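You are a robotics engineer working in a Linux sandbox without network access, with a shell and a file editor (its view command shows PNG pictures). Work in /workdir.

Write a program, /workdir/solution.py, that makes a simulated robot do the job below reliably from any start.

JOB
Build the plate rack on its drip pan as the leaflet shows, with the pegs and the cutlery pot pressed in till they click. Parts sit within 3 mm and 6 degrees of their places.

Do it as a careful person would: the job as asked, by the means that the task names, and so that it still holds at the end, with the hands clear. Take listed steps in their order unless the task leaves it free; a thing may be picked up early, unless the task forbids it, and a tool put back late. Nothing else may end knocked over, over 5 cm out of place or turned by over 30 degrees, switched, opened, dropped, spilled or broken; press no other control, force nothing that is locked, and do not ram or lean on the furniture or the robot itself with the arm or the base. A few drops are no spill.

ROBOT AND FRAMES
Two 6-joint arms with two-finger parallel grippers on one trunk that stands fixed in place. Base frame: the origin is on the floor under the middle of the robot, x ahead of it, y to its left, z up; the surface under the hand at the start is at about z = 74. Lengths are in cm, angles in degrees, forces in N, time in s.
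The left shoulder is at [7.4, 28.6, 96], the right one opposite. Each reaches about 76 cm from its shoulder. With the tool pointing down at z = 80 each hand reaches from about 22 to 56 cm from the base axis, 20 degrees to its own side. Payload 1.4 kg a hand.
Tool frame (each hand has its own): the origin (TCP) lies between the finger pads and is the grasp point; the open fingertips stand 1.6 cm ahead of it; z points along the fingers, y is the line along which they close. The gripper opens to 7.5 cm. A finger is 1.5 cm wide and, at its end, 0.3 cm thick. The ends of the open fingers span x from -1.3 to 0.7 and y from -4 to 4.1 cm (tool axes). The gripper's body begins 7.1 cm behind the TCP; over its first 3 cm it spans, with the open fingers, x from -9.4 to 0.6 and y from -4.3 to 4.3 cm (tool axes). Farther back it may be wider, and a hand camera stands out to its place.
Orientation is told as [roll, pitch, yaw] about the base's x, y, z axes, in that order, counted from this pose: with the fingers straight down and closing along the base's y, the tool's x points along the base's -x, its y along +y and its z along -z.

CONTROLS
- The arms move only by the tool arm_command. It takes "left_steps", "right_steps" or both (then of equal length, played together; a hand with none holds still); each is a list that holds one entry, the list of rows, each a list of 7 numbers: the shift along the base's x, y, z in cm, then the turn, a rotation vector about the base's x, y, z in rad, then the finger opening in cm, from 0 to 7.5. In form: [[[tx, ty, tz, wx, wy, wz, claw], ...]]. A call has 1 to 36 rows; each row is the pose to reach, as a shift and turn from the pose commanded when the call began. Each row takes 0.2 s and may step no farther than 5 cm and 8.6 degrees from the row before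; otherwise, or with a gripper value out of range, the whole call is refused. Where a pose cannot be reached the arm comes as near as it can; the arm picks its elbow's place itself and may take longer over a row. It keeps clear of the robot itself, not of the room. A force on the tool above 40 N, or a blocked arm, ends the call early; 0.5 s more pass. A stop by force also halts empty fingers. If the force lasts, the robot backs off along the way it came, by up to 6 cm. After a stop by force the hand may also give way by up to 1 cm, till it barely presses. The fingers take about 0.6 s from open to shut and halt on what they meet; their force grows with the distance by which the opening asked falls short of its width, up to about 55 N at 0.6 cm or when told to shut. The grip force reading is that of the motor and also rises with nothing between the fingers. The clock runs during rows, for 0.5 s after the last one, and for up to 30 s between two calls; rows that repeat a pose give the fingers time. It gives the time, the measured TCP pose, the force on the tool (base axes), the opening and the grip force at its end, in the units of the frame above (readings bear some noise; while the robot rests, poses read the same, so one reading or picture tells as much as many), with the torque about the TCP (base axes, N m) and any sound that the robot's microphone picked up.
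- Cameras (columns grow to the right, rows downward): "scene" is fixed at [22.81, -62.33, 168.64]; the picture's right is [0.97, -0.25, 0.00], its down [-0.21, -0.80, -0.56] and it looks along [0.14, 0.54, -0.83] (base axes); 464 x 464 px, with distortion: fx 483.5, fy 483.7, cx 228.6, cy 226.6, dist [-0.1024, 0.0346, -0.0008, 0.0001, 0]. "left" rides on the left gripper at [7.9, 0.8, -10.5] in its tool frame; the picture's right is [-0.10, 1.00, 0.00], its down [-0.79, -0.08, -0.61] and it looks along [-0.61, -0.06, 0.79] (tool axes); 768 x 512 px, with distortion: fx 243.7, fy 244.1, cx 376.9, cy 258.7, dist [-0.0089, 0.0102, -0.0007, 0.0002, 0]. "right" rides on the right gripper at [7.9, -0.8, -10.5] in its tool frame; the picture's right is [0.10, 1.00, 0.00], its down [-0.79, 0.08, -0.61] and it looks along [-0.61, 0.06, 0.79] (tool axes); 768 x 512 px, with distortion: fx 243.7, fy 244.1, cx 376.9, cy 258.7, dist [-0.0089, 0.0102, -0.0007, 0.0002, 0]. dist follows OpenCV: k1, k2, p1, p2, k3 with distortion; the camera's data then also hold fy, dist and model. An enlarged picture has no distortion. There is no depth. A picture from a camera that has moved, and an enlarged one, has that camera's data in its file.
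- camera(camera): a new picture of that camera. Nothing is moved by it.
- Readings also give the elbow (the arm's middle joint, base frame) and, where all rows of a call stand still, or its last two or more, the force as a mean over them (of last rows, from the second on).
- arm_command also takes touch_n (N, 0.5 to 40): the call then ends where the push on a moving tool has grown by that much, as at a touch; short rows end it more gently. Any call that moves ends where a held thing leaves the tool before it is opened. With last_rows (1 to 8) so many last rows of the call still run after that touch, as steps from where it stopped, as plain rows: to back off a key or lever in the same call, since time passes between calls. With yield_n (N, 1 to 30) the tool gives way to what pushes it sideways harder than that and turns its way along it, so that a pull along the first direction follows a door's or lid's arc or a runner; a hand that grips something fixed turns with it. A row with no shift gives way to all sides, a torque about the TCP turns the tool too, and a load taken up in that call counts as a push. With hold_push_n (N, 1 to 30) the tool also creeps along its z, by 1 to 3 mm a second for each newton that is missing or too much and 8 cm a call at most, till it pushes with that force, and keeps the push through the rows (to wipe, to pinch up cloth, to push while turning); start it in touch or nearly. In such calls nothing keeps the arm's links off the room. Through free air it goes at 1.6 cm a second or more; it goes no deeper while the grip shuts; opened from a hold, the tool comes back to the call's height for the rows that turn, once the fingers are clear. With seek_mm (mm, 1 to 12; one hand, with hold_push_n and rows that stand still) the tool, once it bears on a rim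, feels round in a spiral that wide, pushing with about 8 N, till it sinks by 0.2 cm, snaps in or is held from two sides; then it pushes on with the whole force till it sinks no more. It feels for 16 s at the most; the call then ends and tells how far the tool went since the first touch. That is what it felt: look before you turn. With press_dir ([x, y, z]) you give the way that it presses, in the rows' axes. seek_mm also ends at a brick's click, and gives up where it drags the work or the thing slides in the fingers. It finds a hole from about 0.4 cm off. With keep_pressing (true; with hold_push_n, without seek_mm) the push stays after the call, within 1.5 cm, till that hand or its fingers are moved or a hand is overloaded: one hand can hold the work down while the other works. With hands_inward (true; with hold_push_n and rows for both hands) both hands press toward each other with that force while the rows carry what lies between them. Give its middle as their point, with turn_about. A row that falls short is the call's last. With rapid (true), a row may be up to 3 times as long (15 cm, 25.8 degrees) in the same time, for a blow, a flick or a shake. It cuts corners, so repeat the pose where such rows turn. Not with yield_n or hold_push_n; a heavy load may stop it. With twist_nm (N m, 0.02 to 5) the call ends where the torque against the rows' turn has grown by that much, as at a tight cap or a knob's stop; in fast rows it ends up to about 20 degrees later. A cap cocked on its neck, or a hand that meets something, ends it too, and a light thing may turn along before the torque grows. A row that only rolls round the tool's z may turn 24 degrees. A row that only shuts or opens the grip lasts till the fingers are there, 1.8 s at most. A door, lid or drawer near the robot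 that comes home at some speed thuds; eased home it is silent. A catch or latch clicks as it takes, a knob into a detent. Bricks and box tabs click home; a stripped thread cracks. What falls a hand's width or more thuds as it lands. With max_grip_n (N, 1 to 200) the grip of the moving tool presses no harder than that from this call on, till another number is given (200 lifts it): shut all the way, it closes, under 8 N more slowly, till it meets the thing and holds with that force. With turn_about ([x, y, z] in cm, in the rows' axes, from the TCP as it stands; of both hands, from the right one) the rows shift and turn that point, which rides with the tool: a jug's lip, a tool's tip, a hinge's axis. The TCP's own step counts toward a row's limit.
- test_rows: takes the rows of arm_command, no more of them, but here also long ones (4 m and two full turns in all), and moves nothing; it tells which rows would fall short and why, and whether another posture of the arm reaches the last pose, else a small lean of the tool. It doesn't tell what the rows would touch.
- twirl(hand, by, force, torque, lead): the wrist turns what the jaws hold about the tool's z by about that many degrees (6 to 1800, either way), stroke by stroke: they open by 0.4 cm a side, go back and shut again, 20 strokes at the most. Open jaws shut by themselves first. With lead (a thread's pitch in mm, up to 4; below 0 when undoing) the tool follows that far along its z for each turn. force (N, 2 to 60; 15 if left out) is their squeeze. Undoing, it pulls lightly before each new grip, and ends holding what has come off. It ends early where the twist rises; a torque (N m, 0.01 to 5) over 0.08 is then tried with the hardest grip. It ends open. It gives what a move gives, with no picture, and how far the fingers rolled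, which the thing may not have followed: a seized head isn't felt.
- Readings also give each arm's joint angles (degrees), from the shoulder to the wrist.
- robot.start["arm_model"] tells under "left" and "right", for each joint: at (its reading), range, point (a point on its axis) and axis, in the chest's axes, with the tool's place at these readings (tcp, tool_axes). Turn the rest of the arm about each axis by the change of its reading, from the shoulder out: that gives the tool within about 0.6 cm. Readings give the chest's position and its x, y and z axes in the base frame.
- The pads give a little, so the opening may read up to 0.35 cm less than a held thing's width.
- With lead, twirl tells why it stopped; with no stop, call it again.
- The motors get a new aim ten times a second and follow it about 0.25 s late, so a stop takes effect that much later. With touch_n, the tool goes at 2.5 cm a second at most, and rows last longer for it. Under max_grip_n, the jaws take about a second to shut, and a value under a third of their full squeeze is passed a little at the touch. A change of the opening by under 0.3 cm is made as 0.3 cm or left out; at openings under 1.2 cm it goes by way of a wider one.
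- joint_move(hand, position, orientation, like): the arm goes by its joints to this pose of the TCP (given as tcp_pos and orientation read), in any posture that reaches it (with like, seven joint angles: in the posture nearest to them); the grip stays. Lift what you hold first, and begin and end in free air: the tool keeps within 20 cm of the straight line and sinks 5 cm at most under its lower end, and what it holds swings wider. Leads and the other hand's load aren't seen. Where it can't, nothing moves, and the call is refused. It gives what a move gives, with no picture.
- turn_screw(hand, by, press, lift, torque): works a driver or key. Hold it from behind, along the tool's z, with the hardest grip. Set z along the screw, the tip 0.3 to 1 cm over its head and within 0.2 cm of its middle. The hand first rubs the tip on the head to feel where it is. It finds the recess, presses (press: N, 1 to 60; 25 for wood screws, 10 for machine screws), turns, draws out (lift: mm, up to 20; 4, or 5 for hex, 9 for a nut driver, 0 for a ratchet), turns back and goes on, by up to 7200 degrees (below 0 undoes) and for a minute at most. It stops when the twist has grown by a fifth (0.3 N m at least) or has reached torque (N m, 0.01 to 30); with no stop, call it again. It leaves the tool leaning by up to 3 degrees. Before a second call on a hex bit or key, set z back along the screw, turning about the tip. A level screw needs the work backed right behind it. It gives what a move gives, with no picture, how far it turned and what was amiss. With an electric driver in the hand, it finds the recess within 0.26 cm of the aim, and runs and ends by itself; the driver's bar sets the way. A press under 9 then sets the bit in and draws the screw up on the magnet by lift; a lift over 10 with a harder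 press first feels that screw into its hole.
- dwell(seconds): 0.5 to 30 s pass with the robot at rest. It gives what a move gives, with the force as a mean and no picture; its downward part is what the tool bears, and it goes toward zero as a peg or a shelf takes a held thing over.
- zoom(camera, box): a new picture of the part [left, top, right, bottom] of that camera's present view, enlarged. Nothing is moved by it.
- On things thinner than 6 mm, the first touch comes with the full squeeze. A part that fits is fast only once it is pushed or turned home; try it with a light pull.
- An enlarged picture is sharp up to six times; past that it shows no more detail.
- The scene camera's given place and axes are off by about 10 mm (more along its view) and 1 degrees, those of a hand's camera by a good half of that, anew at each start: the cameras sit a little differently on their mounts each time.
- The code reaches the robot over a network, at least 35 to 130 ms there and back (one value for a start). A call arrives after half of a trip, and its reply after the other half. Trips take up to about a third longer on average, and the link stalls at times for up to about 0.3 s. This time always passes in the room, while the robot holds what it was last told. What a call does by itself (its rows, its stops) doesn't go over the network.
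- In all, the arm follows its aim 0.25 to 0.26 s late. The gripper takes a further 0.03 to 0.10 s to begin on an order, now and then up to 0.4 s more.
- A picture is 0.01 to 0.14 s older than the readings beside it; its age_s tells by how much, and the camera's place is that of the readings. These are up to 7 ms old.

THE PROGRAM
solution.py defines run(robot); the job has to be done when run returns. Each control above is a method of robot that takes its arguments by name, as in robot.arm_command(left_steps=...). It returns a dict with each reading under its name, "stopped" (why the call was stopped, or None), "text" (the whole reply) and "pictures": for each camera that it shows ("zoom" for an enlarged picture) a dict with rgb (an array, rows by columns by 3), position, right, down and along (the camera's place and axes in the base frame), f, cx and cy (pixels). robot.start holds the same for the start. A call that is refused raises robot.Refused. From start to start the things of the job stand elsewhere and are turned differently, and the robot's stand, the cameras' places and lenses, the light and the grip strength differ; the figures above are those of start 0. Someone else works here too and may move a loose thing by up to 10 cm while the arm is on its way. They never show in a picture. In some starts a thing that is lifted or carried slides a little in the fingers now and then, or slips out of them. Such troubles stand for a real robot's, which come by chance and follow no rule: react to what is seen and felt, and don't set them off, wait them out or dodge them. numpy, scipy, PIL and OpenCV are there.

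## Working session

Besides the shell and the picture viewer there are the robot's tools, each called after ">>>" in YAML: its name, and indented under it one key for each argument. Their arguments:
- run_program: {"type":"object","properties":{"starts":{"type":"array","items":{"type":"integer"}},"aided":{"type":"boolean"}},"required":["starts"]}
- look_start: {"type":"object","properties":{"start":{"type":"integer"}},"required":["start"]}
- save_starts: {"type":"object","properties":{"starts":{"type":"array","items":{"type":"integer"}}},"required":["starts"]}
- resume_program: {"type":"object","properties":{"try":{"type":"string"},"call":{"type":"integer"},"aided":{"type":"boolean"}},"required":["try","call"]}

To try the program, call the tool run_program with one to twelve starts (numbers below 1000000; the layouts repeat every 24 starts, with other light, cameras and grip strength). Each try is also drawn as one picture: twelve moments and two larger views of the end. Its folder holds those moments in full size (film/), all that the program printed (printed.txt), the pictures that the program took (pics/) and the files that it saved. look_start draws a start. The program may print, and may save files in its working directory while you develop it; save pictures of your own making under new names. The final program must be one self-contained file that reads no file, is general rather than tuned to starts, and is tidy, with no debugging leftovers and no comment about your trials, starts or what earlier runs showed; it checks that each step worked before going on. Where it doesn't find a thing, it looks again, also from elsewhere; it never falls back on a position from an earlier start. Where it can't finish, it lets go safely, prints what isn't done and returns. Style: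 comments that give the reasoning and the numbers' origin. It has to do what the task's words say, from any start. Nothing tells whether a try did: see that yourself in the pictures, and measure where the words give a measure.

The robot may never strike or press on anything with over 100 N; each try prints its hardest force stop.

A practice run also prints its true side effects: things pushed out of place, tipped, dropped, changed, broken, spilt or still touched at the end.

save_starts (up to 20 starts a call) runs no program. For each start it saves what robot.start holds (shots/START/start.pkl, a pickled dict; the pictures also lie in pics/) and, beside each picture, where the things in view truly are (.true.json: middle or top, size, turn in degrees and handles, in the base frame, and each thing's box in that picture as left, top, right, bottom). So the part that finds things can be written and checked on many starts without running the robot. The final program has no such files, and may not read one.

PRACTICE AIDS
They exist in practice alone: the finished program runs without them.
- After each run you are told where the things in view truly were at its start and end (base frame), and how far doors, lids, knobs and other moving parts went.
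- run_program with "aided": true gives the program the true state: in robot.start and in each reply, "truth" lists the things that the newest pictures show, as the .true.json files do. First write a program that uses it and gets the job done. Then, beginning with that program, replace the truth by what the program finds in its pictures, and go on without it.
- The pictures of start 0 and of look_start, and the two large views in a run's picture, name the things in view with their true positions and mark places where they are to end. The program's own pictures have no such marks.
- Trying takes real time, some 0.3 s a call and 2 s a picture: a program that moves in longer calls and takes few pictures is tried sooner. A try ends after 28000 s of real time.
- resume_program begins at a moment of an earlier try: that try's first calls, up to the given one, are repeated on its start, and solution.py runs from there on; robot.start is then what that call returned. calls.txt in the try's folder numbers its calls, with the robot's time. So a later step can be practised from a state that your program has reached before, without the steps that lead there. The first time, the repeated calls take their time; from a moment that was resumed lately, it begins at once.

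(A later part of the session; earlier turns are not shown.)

```bash
cd /workdir; for d in runs/01[5-9]_* runs/02*; do echo "== $d $(tail -1 $d/printed.txt | cut -c1-50)"; grep -E "recover|thud|slid|slip" $d/log.txt 2>/dev/null | cut -c1-110 | head -8; done; ls runs/022_start30; head -c 1500 runs/022_start30/calls.txt
```

```text
== runs/015_start1 
== runs/015_start2 
== runs/015_start4 
== runs/016_start0 end 338 calls 451 s 14 min
[336] t442 recover no hand can get at a pot
[337] t445 recover no hand can get at a pot
[337] t445 recover no hand can get at a pot
[337] t445 recover no hand can get at a pot
[337] t445 recover no hand can get at a pot
[337] t445 recover no hand can get at a pot
[337] t445 recover None
== runs/016_start3 end 834 calls 1134 s 33 min
[425] t514 recover the green rail did not show where expected
[462] t568 recover the pan did not show where expected
[498] t622 recover the pan did not show where expected
[538] t676 recover the pot did not show where expected
[638] t833 recover no hand can get at a pot
[736] t983 recover no hand can get at a pot
[834] t1134 recover None
== runs/016_start5 end 364 calls 582 s 14 min
[71] t119 recover the foot did not show where expected
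[118] t194 recover the foot did not show where expected
[164] t267 recover the foot did not show where expected
[216] t348 recover the foot did not show where expected
[263] t421 recover the foot did not show where expected
[309] t493 recover the foot did not show where expected
[361] t574 recover None
== runs/016_start7 end 552 calls 706 s 21 min
[198] t218 recover the left foot does not go in
== runs/016_start8 end 594 calls 722 s 23 min
[148] t191 recover the left arm stopped: stopped in row 1 (left hand): the held thing left the tool; the comma
[403] t475 recover the long peg in hole 4 of the back rail does not go in
== runs/016_start9 end 329 calls 375 s 11 min
[70] t109 recover the left arm stopped: stopped in row 1 (left hand): the force on the tool passed its limit a
[81] t127 recover the left arm stopped: stopped in row 6 (left hand): the force on the tool passed its limit a
[85] t132 recover the left arm stopped: stopped in row 6 (left hand): the force on the tool passed its limit a
[111] t167 recover the left arm stopped: stopped in row 7 (left hand): the force on the tool passed its limit 
[115] t173 recover the left arm stopped: stopped in row 7 (left hand): the force on the tool passed its limit 
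[119] t178 recover the left arm stopped: stopped in row 6 (left hand): the force on the tool passed its limit 
[318] t357 recover None
== runs/017_start9 [84, 0, 684, 400] (512, 768, 3) 313.1 201.1 0.1
== runs/018_start9 [84, 0, 684, 400] 181.0 0.28 [54.2 47.8 41.9] [38.
== runs/019_start9 A 211.7 0.36
== runs/020_start5 every row is in reach
== runs/021_start24 end 324 calls 536 s 16 min
[44] t86 recover the foot did not show where expected
[89] t158 recover the pan did not show where expected
[125] t216 recover the pan did not show where expected
[179] t300 recover the pan did not show where expected
[216] t359 recover the pan did not show where expected
[256] t420 recover the foot and the pan did not show where expected
[310] t510 recover None
== runs/021_start26 end 813 calls 1085 s 47 min
[392] t532 recover the long peg did not show where expected
[747] t977 recover the green rail did not show where expected
== runs/021_start28 end 630 calls 897 s 35 min
[65] t104 recover the foot did not show where expected
== runs/021_start29 end 315 calls 560 s 15 min
[65] t116 recover the foot did not show where expected
[105] t189 recover the foot did not show where expected
[144] t259 recover the foot did not show where expected
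[189] t338 recover the foot did not show where expected
[229] t410 recover the foot did not show where expected
[268] t478 recover the foot did not show where expected
[313] t554 recover None
== runs/021_start30 end 850 calls 1167 s 42 min
[72] t109 recover the left foot is not seated
[582] t762 recover the green rail did not show where expected
[627] t841 recover the short peg could not be brought to its place as it was held
[653] t889 recover the pan did not show where expected
[713] t972 recover the pan did not show where expected
[755] t1033 recover the green rail did not show where expected
[798] t1097 recover the green rail did not show where expected
[850] t1167 recover None
== runs/021_start34 end 573 calls 815 s 30 min
[495] t688 recover the short peg did not show where expected
[502] t695 recover the short peg did not show where expected
[506] t700 recover the short peg did not show where expected
[532] t746 recover the short peg did not show where expected
[572] t805 recover no hand can get at a short peg
[572] t805 recover no hand can get at a short peg
[572] t805 recover None
== runs/022_start24 end 750 calls 1109 s 38 min
[178] t261 recover the green rail and the pan did not show where expected
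[220] t329 recover the pan did not show where expected
[261] t393 recover the pan did not show where expected
[439] t659 recover the left arm finds no free way
[441] t662 recover the left arm finds no free way
== runs/022_start26 end 731 calls 954 s 34 min
[75] t110 recover the left foot is not seated
[110] t144 recover the left foot is not seated
== runs/022_start28 end 592 calls 836 s 27 min
[397] t531 recover the plain rail did not show where expected
[436] t593 recover the pan did not show where expected
[473] t655 recover the right arm finds no free way
[489] t682 recover the long peg did not show where expected
[526] t737 recover the long peg did not show where expected
[573] t805 recover the long peg did not show where expected
[590] t829 recover None
== runs/022_start29 end 782 calls 1115 s 37 min
[67] t108 recover the foot did not show where expected
[106] t166 recover the foot did not show where expected
[145] t227 recover the foot did not show where expected
[189] t293 recover the foot did not show where expected
[781] t1110 recover row 1 steps farther than a row can; nothing moved
[781] t1110 recover row 1 steps farther than a row can; nothing moved
[781] t1110 recover row 1 steps farther than a row can; nothing moved
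[781] t1110 recover row 1 steps farther than a row can; nothing moved
== runs/022_start30 end 1303 calls 1762 s 52 min
[97] t136 recover the right foot is not seated
  [239] STOP/SOUND None ['heard: thud, thud']
[641] t839 recover the pot did not show where expected
[753] t999 recover no hand can bring a pot to its place
[863] t1154 recover no hand can bring a pot to its place
[973] t1308 recover no hand can bring a pot to its place
[1083] t1460 recover no hand can bring a pot to its place
[1193] t1611 recover no hand can bring a pot to its place
== runs/022_start34 end 680 calls 920 s 32 min
[679] t914 recover row 1 steps farther than a row can; nothing moved
[679] t914 recover row 1 steps farther than a row can; nothing moved
[679] t914 recover row 1 steps farther than a row can; nothing moved
[679] t914 recover row 1 steps farther than a row can; nothing moved
[679] t914 recover row 1 steps farther than a row can; nothing moved
[679] t914 recover row 1 steps farther than a row can; nothing moved
[680] t920 recover row 1 steps farther than a row can; nothing moved
[680] t920 recover row 1 steps farther than a row can; nothing moved
calls.pkl
calls.txt
film
film.png
log.txt
look
pics
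printed.txt
snap
solution.py
1 2.2 s arm_command
2 2.2 s zoom
3 4.0 s arm_command
4 4.0 s zoom
5 6.5 s arm_command
6 6.5 s zoom
7 8.9 s arm_command
8 9.0 s zoom
9 11.8 s arm_command
10 11.9 s zoom
11 13.5 s arm_command
12 13.5 s zoom
13 15.4 s arm_command
14 15.4 s zoom
15 17.6 s arm_command
16 17.7 s zoom
17 20.1 s arm_command
18 20.2 s zoom
19 22.3 s arm_command
20 22.4 s zoom
21 25.6 s arm_command
22 25.6 s zoom
23 27.5 s arm_command
24 27.6 s zoom
25 30.0 s arm_command
26 30.1 s zoom
27 32.5 s arm_command
28 32.6 s zoom
29 35.4 s arm_command
30 35.5 s zoom
31 37.1 s arm_command
32 37.1 s zoom
33 38.9 s arm_command
34 39.0 s zoom
35 41.2 s arm_command
36 41.3 s zoom
37 43.7 s arm_command
38 43.8 s zoom
39 45.8 s arm_command
40 45.9 s zoom
41 78.6 s arm_command
42 78.7 s zoom
43 80.8 s arm_command
44 80.9 s zoom
45 82.3 s arm_command
46 83.3 s arm_command
47 84.7 s arm_command
48 84.7 s zoom
49 87.6 s arm_command
50 87.7 s zoom
51 89.8 s arm_command
52 89.9 s zoom
53 91.3 s arm_command
54 91.3 s zoom
55 92.9 s arm_command
56 94.1 s arm_command
57 95.3 s arm_command
58 95.3 s zoom
59 96.8 s arm_command
60 97.8 s arm_command
61 99.5 s arm_command
62 99.6 s zoom
63 102.1 s arm_command
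64 102.2 s zoom
65 104.3 s arm_command
66 104.3 s zoom
67 105.8 s arm_command
68 106.7 s arm_command
69 108.1 s arm_command
70 108.2 s zoom
71 112.3 s arm_command
72 112.4 s zoom
73 114.7 s arm_command
74 114.9 s zoom
75 116.4 s arm_command
76 116.4 s zoom
77 117.8 s arm_command
78 117.9 s zoom
79 119.3 s arm_command
80 119.
```

```bash
cd /workdir && wc -l src/* && cat src/a_geom.py src/b_kin.py src/c_shapes.py
```

```text
   104 src/a_geom.py
    87 src/b_kin.py
   226 src/c_shapes.py
   177 src/d_view.py
   206 src/e_world.py
   195 src/f_arm.py
    88 src/g_plan.py
   133 src/h_grasp.py
   191 src/i_find.py
   252 src/j_job.py
   414 src/k_rack.py
  2073 total
import itertools
import math

import cv2
import numpy as np
from scipy import ndimage
from scipy.linalg import block_diag
from scipy.sparse.csgraph import dijkstra
from scipy.spatial.distance import cdist
from scipy.spatial.transform import Rotation

# ---------------------------------------------------------------------------------------------
# Poses are 4 x 4 matrices (cm). A step is a shift and a rotation vector (rad), six numbers.
# ---------------------------------------------------------------------------------------------

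UP = np.array([0.0, 0.0, 1.0])
FINGERS_DOWN = np.diag([-1.0, 1.0, -1.0])  # the tool's axes at orientation [0, 0, 0]


def pose(position=(0, 0, 0), rotation=None):
    out = np.eye(4)
    out[:3, 3] = position
    if rotation is not None:
        out[:3, :3] = rotation
    return out


def turn(vector):
    return cv2.Rodrigues(np.array(vector, float))[0]


def yawed(degrees):
    return turn([0, 0, math.radians(degrees)])


def yaw_of(vector):
    return math.degrees(math.atan2(vector[1], vector[0]))


def wrap(degrees, period=360):
    return (degrees + period / 2) % period - period / 2


def norm(vector):
    return np.linalg.norm(vector, axis=-1)


def unit(vector):
    return vector / (norm(vector)[..., None] + 1e-12)


def angle_between(a, b):
    return math.degrees(math.atan2(norm(np.cross(a, b)), np.dot(a, b)))


def inv(frame):
    return pose(-frame[:3, :3].T @ frame[:3, 3], frame[:3, :3].T)


def apply(frame, points):
    return np.asarray(points, float) @ frame[:3, :3].T + frame[:3, 3]


def raised(frame, height):
    return pose(height * UP) @ frame


def nudged(frame, step):
    """The frame shifted and turned about its own origin, in its parent's axes."""
    return pose(frame[:3, 3] + step[:3], turn(step[3:]) @ frame[:3, :3])


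def gap(frame, start):
    """The step that nudged() needs to get from start to frame."""
    return np.r_[frame[:3, 3] - start[:3, 3], Rotation.from_matrix(frame[:3, :3] @ start[:3, :3].T).as_rotvec()]


def aligned(frame, axis, direction):
    """The frame turned the shortest way till its axis number `axis` has this direction."""
    pivot = unit(np.cross(frame[:3, axis], direction))
    return nudged(frame, np.r_[0, 0, 0, pivot * math.radians(angle_between(frame[:3, axis], direction))])


def carried(lever):
    """The matrix that takes a small step of a rigid body at one point to the point `lever` away."""
    out = np.eye(6)
    out[:3, 3:] = np.cross(np.eye(3), lever).T
    return out


def in_axes(frame):
    """The matrix that takes a step from the frame's axes to its parent's."""
    return block_diag(frame[:3, :3], frame[:3, :3])


def spread(shift, degrees):
    """Covariance of a step from its standard deviations, one for all axes or one for each."""
    return np.diag(np.r_[np.broadcast_to(shift, 3), np.radians(np.broadcast_to(degrees, 3))] ** 2)


def tool_pose(position, heading, lean):
    """Fingers closing level, the camera looking toward `heading`, and the fingers swung from
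    straight down toward that heading by `lean` (degrees)."""
    return pose(position, yawed(heading) @ turn([0, -math.radians(lean), 0]) @ FINGERS_DOWN)


# ---------------------------------------------------------------------------------------------
# Arm kinematics
# ---------------------------------------------------------------------------------------------

class Linkage:
    """One arm in closed form, sized from robot.start["arm_model"]. Its methods also take stacks.

    Joint vectors (rad) are alike for both arms: azimuth, shoulder, elbow, wrist pitch, wrist
    swing and roll, the last two being zero with the camera on the robot's side of the hand."""

    def __init__(self, model, chest):
        point = np.array(model["point"]) + chest
        axis = np.array(model["axis"])
        tcp, tool_z = np.array(model["tcp"]) + chest, -axis[6] * np.sign(axis[6][2])
        self.base = np.r_[point[0][:2], point[1][2]]
        self.offset = norm(point[1] - self.base)
        self.upper, self.fore = norm(point[3] - point[1]), norm(point[4] - point[3])
        wrist = point[5] + axis[5] * ((point[4] - point[5]) @ axis[5])
        self.neck = norm(wrist - point[4])
        self.length = (tcp - wrist) @ tool_z
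        self.crank = norm(tcp - wrist - self.length * tool_z)
        self.kink = math.radians(model["at"][3] - angle_between(point[3] - point[1], point[4] - point[3]))
        self.limits = np.radians(np.delete(model["range"], 2, axis=0))
        self.limits[0] = np.sort(self.limits[0] * axis[0][2])
        self.limits[2, 0] = max(self.limits[2, 0], self.kink + 0.15)  # a straight elbow is no use
        self.limits[4] -= math.pi / 2

    def chain(self, q):
        """The tool's pose, and a point on and the direction of each joint's axis."""
        q = np.moveaxis(q, -1, 0)[..., None]
        out = np.cos(q[0]) * [1, 0, 0] + np.sin(q[0]) * [0, 1, 0]
        side = np.cos(q[0]) * [0, 1, 0] - np.sin(q[0]) * [1, 0, 0]

        def along(angle):
            return out * np.sin(angle) + UP * np.cos(angle)

        shoulder = self.base + self.offset * out
        elbow = shoulder + self.upper * along(q[1])
        pitch = elbow + self.fore * along(q[1] + q[2] - self.kink)
        neck, hinge = along(q[1] + q[2] + q[3]), along(q[1] + q[2] + q[3] - math.pi / 2)
        wrist = pitch + self.neck * neck
        z = neck * np.cos(q[4]) + side * np.sin(q[4])
        unrolled = side * np.cos(q[4]) - neck * np.sin(q[4])
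        x = -hinge * np.cos(q[5]) + unrolled * np.sin(q[5])
        y = unrolled * np.cos(q[5]) + hinge * np.sin(q[5])
        tool = np.tile(np.eye(4), z.shape[:-1] + (1, 1))
        tool[..., :3, :] = np.stack([x, y, z, wrist + self.length * z + self.crank * x], -1)
        return (tool, np.stack([self.base + 0 * z, shoulder, elbow, pitch, wrist, wrist], -2),
                np.stack([UP + 0 * z, side, side, side, hinge, z], -2))

    def joints(self, tool):
        """The joint vector with the elbow up that gives this pose; the elbow is straight if none does."""
        x, y, z, tcp = np.moveaxis(tool[..., :3, :], -1, 0)
        wrist = tcp - self.length * z - self.crank * x - self.base
        out = unit(wrist * [1, 1, 0])
        neck = np.arctan2((z * out).sum(-1), z[..., 2]) % math.tau
        swing = np.arcsin(np.clip(out[..., 0] * z[..., 1] - out[..., 1] * z[..., 0], -1, 1))
        far = norm(wrist[..., :2]) - self.offset - self.neck * np.sin(neck)
        high = wrist[..., 2] - self.neck * np.cos(neck)
        bend = np.arccos(np.clip((far ** 2 + high ** 2 - self.upper ** 2 - self.fore ** 2)
                                 / (2 * self.upper * self.fore), -1, 1))
        shoulder = np.arctan2(far, high) - np.arctan2(self.fore * np.sin(bend), self.upper + self.fore * np.cos(bend))
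        hinge = UP * np.sin(neck)[..., None] - out * np.cos(neck)[..., None]
        roll = np.arctan2((y * hinge).sum(-1), -(x * hinge).sum(-1))
        elbow = bend + self.kink
        return np.stack([np.arctan2(out[..., 1], out[..., 0]), shoulder, elbow, neck - shoulder - elbow, swing, roll], -1)

    def slack(self, q):
        """Degrees to the nearest joint limit."""
        return np.degrees(np.minimum(q - self.limits[:, 0], self.limits[:, 1] - q).min(-1))

    def jacobian(self, q):
        """The tool's step for a turn of each joint."""
        tool, points, axes = self.chain(q)
        return np.c_[np.cross(axes, tool[:3, 3] - points), axes].T

    def weight_torques(self, q):
        """N m on each joint, from rough masses (kg): only their run over the postures matters."""
        tool, points, axes = self.chain(q)
        roll_axis = points[..., 5, :] + 5.5 * tool[..., :3, 2]
        loads = [(1.0, points[..., 1:3, :].mean(-2), 1), (0.5, points[..., 2, :], 1),
                 (0.7, points[..., 2:4, :].mean(-2), 2), (0.35, points[..., 3, :], 2), (0.5, points[..., 4, :], 3),
                 (0.95, roll_axis + 0.6 * tool[..., :3, 0], 5)]
        return sum((np.cross(at[..., None, :] - points, -0.0981 * mass * UP) * axes).sum(-1) * (np.arange(6) <= last)
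                   for mass, at, last in loads)


# ---------------------------------------------------------------------------------------------
# The kit. Sizes (cm) are measured on enlarged hand-camera pictures. A part's frame has z up as
# the part sits in the rack, x along its length, and its origin in the face that it rests on.
# ---------------------------------------------------------------------------------------------

TABLE_Z = 74.0
BOARD = np.array([25.9, 31.9, 0.8])      # the board that the pegs stand on
PAN_HALF, PAN_RIM, PAN_FLOOR, PAN_CORNER = np.array([15.77, 11.08]), 1.37, 0.4, 1.6
LUG_HEIGHT = 0.55                        # three lugs in each corner take a foot's end: middles, half sizes
LUGS = [((10.46, 7.55), (0.15, 1.0)), ((13.54, 7.55), (0.15, 1.0)), ((12.0, 9.82), (1.0, 0.15))]
FOOT = np.array([18.9, 2.32, 2.2])
PIN_X, PIN_RADIUS, PIN_HEIGHT = (-6.8, 0.0, 6.8), 0.4, 1.5
RAIL = np.array([28.0, 2.8, 1.78])
PIN_HOLE_X, PEG_HOLE_X, HOLE_RADIUS, POT_HOLE_RADIUS = 12.0, (-7.5, -2.5, 2.5, 7.5), 0.48, 0.8
PEG_RADIUS, CAP_RADIUS, CAP_HEIGHT, TENON_RADIUS, TENON = 0.65, 0.83, 1.1, 0.4, 1.2
CHAMFER = 0.15                           # on the ends of pins and tenons
PEG_HEIGHT = {"long peg": 10.5, "short peg": 6.4}
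POT_RADIUS, POT_HEIGHT, POT_WALL, STUB_RADIUS = 2.9, 8.4, 0.2, 0.73
COLLAR_RADIUS, COLLAR_TOP = 0.99, 2.12
RING_AT, RING_RADIUS, RING_TOP = (0.0, -10.0), 2.3, 2.2
STAND_SLOTS = ([("long peg", (x, y)) for y in (12.5, 6.25) for x in (-9, -3, 3, 9)]
               + [("short peg", (x, 0)) for x in (-9, -3, 3)])


def stroke(points, outward, shade=0, mark=0, spacing=0.4):
    """Outline rows along a run of points: point, tangent, outward direction, shade and mark.

    shade is +1 where the inside is darker, -1 where it is lighter and 0 where that is open.
    mark is 1 on the features that tell a part from its neighbours and from shadows."""
    points = np.asarray(points, float)
    run = np.r_[0, np.cumsum(norm(np.diff(points, axis=0)))]
    count = max(2, round(run[-1] / spacing))
    at = (np.arange(count) + 0.5) * run[-1] / count
    piece = np.searchsorted(run, at) - 1
    tangent = unit(np.diff(points, axis=0))[piece]
    outward = np.cross(tangent, UP) if outward is None else np.tile(outward, (count, 1))
    return np.c_[points[piece] + tangent * (at - run[piece])[:, None], tangent, outward, np.tile([shade, mark], (count, 1))]


def circle(x, y, z, radius, shade=0, mark=1):
    angle = np.linspace(0, math.tau, max(14, int(radius * 16)), endpoint=False)
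    outward = np.c_[np.cos(angle), np.sin(angle), 0 * angle]
    return np.c_[[x, y, z] + radius * outward, np.cross(UP, outward), outward, np.tile([shade, mark], (len(angle), 1))]


def moved_rows(frame, rows):
    return np.c_[apply(frame, rows[:, :3]), rows[:, 3:6] @ frame[:3, :3].T, rows[:, 6:9] @ frame[:3, :3].T, rows[:, 9:]]


class Shape:
    """Boxes (middle, size), upright rods (x, y, bottom, top, radius) and lines that show on them.
    Plain boxes, and all above the ceiling, are in the way but give no outline."""

    def __init__(self, boxes=(), rods=(), lines=(), plain=(), ceiling=np.inf):
        self.boxes, self.rods, self.lines, self.plain = list(boxes), list(rods), list(lines), list(plain)
        self.ceiling = ceiling
        solids = [(*middle, *np.divide(size, 2), 0) for middle, size in self.boxes + self.plain]
        solids += [(x, y, (low + high) / 2, r, r, (high - low) / 2, 1) for x, y, low, high, r in self.rods]
        solids = np.reshape(solids, (-1, 7))
        self.middles, self.halves, self.round = solids[:, :3], solids[:, 3:6], solids[:, 6] > 0
        self.low, self.high = (self.middles - self.halves).min(0), (self.middles + self.halves).max(0)

    def bearing(self, other, x, y, z, ceiling=np.inf):
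        """This shape with another one, made of rods and lines, standing on it."""
        rods = [np.add(rod, (x, y, z, z, 0)) for rod in other.rods]
        lines = [moved_rows(pose((x, y, z)), rows) for rows in other.lines]
        return Shape(self.boxes, self.rods + rods, self.lines + lines, self.plain, ceiling)

    def outline(self, eye):
        """The rows of all edges that face the eye."""
        rows = list(self.lines)
        for middle, half in zip(self.middles[:len(self.boxes)], self.halves):
            for axis, a, b in ((0, 1, 2), (1, 2, 0), (2, 0, 1)):
                for sa, sb in itertools.product((-1, 1), repeat=2):
                    if half[axis] > 0.5 and (sa * (eye - middle)[a] > half[a] or sb * (eye - middle)[b] > half[b]):
                        corner, run = np.zeros(3), np.zeros(3)
                        corner[[a, b]], run[axis] = (sa, sb), half[axis] - 0.1
                        rows.append(stroke([middle + corner * half - run, middle + corner * half + run], corner))
        for x, y, low, high, radius in self.rods:
            toward = math.atan2(eye[1] - y, eye[0] - x)
            aside = math.acos(radius / max(radius, math.hypot(eye[0] - x, eye[1] - y)))
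            for angle in (toward - aside, toward + aside) if high - low > 0.5 else ():
                outward = np.array([math.cos(angle), math.sin(angle), 0])
                ends = [[x, y, low + 0.15], [x, y, high - 0.15]] + radius * outward
                rows.append(stroke(ends, outward, mark=high - low < 2, spacing=min(0.4, (high - low) / 6)))
        rows = np.vstack(rows)
        return rows[rows[:, 2] < self.ceiling]

    def hides(self, points, eye, shrink=0.06):
        """Which of the points lie behind one of the solids, shrunk a little, as seen from the eye."""
        start, ray, half = points[:, None] - self.middles, (eye - points)[:, None] + 1e-9, self.halves - shrink
        near, far = (-half - start) / ray, (half - start) / ray
        enter, leave = np.minimum(near, far).max(-1), np.maximum(near, far).min(-1)
        closest = -(start * ray)[..., :2].sum(-1) / (ray ** 2)[..., :2].sum(-1)
        closest = np.clip(closest, np.maximum(enter, 0), leave)
        through = ~self.round | (norm((start + closest[..., None] * ray)[..., :2]) < half[:, 0])
        return ((enter < leave) & (leave > 0) & (enter < 1) & through).any(1)

    def distance(self, points):
        off = np.abs(points[:, None] - self.middles)
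        off[:, self.round, :2] = norm(off[:, self.round, :2])[..., None] * [1, 0]
        off -= self.halves
        return (norm(np.maximum(off, 0)) + np.minimum(off.max(-1), 0)).min(-1)

    def balls(self):
        """Rows of x, y, z and radius along each solid's longest axis, as thick as the solid."""
        rows = []
        for middle, half in zip(self.middles, self.halves):
            radius = np.sort(half)[1]
            run = np.eye(3)[half.argmax()] * (half.max() - 0.6 * radius)
            count = int(2 * half.max() / max(radius, 0.6)) + 1 if half.min() > 0.2 else 0
            rows.append(np.linspace((*(middle - run), radius), (*(middle + run), radius), count))
        return np.vstack(rows)


class Balls:
    """A solid made of balls, given as rows of x, y, z and radius."""

    def __init__(self, rows):
        self.middles, self.radii = rows[:, :3], rows[:, 3]
        self.low, self.high = self.middles.min(0), self.middles.max(0)

    def hides(self, points, eye):
        ray = unit(eye - points)
        along = (self.middles @ ray.T).T - (points * ray).sum(1, keepdims=True)
        return ((along > 0) & (cdist(points, self.middles, "sqeuclidean") - along ** 2 < self.radii ** 2)).any(1)

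    def distance(self, points):
        return (cdist(points, self.middles) - self.radii).min(1)


def block(size):
    return (0, 0, size[2] / 2), size


def pan_shape():
    angle = np.linspace(0, math.tau, 32, endpoint=False) + math.pi / 32
    way = np.c_[np.cos(angle), np.sin(angle)]
    rim = np.c_[(PAN_HALF - PAN_CORNER) * np.sign(way) + PAN_CORNER * way, np.full(32, PAN_RIM)]
    walls = [block([*2 * PAN_HALF, PAN_FLOOR])]
    for sign in (-1, 1):
        walls.append(((sign * (PAN_HALF[0] - 0.3), 0, 0.65), (0.5, 2 * PAN_HALF[1] - 1, 1.3)))
        walls.append(((0, sign * (PAN_HALF[1] - 0.3), 0.65), (2 * PAN_HALF[0] - 1, 0.5, 1.3)))
    ring = np.array([(1, 1), (-1, 1), (-1, -1), (1, -1), (1, 1)])
    lugs = [stroke(np.c_[corner * middle + ring * half, [PAN_FLOOR + LUG_HEIGHT] * 5], None, shade=-1, spacing=0.5)
            for corner in ring[:4] for middle, half in LUGS]
    return Shape(lines=[stroke(np.r_[rim, rim[:1]], None, shade=-1, mark=1), *lugs], plain=walls)


def rail_shape(last_radius):
    holes = [(x, HOLE_RADIUS) for x in (-PIN_HOLE_X, PIN_HOLE_X) + PEG_HOLE_X[:3]] + [(PEG_HOLE_X[3], last_radius)]
    return Shape([block(RAIL)], lines=[circle(x, 0, RAIL[2], radius, shade=1) for x, radius in holes])


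def peg_shape(height, cap):
    rods = [(0, 0, -TENON, 0, TENON_RADIUS), (0, 0, 0, height - cap, PEG_RADIUS)]
    lines = [circle(0, 0, -TENON + CHAMFER, TENON_RADIUS), circle(0, 0, 0, PEG_RADIUS)]
    if cap:
        rods.append((0, 0, height - cap, height, CAP_RADIUS))
        lines.append(circle(0, 0, height - cap, CAP_RADIUS))
    return Shape(rods=rods, lines=lines + [circle(0, 0, height, CAP_RADIUS if cap else PEG_RADIUS)])


def pot_shape():
    bevel = 0.33
    return Shape(rods=[(0, 0, -TENON, 0, STUB_RADIUS), (0, 0, 0, bevel, POT_RADIUS - POT_WALL), (0, 0, bevel, POT_HEIGHT, POT_RADIUS)],
                 lines=[circle(0, 0, -TENON + 0.08, STUB_RADIUS), circle(0, 0, 0, STUB_RADIUS),
                        circle(0, 0, 0, POT_RADIUS - POT_WALL, mark=0), circle(0, 0, bevel, POT_RADIUS, mark=0),
                        circle(0, 0, POT_HEIGHT, POT_RADIUS, mark=0), circle(0, 0, POT_HEIGHT, POT_RADIUS - POT_WALL, shade=1)])


def stand_shape(slots):
    """The peg board with its collars, the pot's ring, and pegs in the given slots."""
    shape = Shape([block(BOARD)],
                  [(x, y, BOARD[2], COLLAR_TOP, COLLAR_RADIUS) for _, (x, y) in STAND_SLOTS]
                  + [(*RING_AT, BOARD[2], RING_TOP, RING_RADIUS)],
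                  [circle(x, y, z, radius, shade) for _, (x, y) in STAND_SLOTS for z, radius, shade in (
                      (BOARD[2], COLLAR_RADIUS, 1), (COLLAR_TOP, COLLAR_RADIUS, 0), (COLLAR_TOP, HOLE_RADIUS, 1))]
                  + [circle(*RING_AT, RING_TOP, RING_RADIUS)])
    for kind, (x, y) in slots:
        shape = shape.bearing(SHAPES[kind], x, y, COLLAR_TOP)
    return shape


SHAPES = {
    "pan": pan_shape(),
    "foot": Shape([block(FOOT)], [(x, 0, FOOT[2], FOOT[2] + PIN_HEIGHT - CHAMFER, PIN_RADIUS) for x in PIN_X],
                  [circle(x, 0, FOOT[2] + z, PIN_RADIUS) for x in PIN_X for z in (0, PIN_HEIGHT - CHAMFER)]),
    "plain rail": rail_shape(HOLE_RADIUS),
    "green rail": rail_shape(POT_HOLE_RADIUS),
    "long peg": peg_shape(PEG_HEIGHT["long peg"], 0),
    "short peg": peg_shape(PEG_HEIGHT["short peg"], CAP_HEIGHT),
    "pot": pot_shape(),
}
SHAPES["stand"] = stand_shape(STAND_SLOTS)
# The robot's own chest plate with the posts of its arms, in the base frame.
CHEST = Shape(rods=[(6, y, 85, 100, 5.5) for y in (-30, 30)], plain=[((0, 0, 82.5), (32.4, 90, 6.4))])

# A finger's silhouette as the hand camera sees it (tool axes, y from the finger's inner face):
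# down the back edge, across the tip and up the outer front edge.
FINGER = np.array([(-3.1, 0, -2.1), (-0.64, 0, 1.21), (0.6, 0, 1.21), (0.6, 0.25, 1.21), (0.6, 0.47, 0),
                   (0.6, 0.75, -1.5), (0.6, 1.59, -3.5)])


def finger_outline(opening):
    sides = [(FINGER + [0, opening / 2, 0]) * [1, sign, 1] for sign in (-1, 1)]
    return np.vstack([stroke(side[part], np.multiply(outward, [1, sign, 1]), shade=1, mark=1, spacing=0.2)
                      for side, sign in zip(sides, (-1, 1))
                      for part, outward in ((slice(0, 3), (0, -1, 0)), (slice(2, 4), (0, 0, 1)), (slice(3, 7), (0, 1, 0)))])


def hand_balls(opening):
    """The hand as rows of x, y, z and radius in the tool's frame. A finger is a wedge that widens
    toward -x; behind the palm come the motor, the camera's bracket and the camera."""
    finger = np.vstack([
        np.linspace((0.45, 0.15, 1.4, 0.2), (0.2, 0.4, -1.5, 0.4), 5),
        np.linspace((0.0, 0.6, -2.6, 0.6), (-0.6, 1.25, -5.8, 1.25), 3),
        np.linspace((-0.4, 0.15, 1.4, 0.2), (-3.0, 0.4, -1.5, 0.45), 6),
        np.linspace((-4.0, 0.6, -2.8, 0.65), (-8.4, 1.2, -6.0, 1.25), 4),
        [(-1.4, 0.4, -1.4, 0.45), (-2.0, 0.8, -3.4, 0.8), (-3.6, 1.25, -5.6, 1.25)]]) + [0, opening / 2, 0, 0]
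    palm = [(x, y, -8.0, 1.35) for x in (-8.4, -5.8, -3.2, -0.7) for y in (-3.2, -1.1, 1.1, 3.2)]
    return np.vstack([finger, finger * [1, -1, 1, 1], palm,
                      np.linspace((-4.4, 0, -11.5, 3.1), (-4.4, 0, -17.5, 3.3), 3),
                      np.linspace((0.0, 0, -11.5, 1.1), (6.0, 0, -11.5, 1.1), 4), [(8.5, 0, -11.3, 2.4)]])
```

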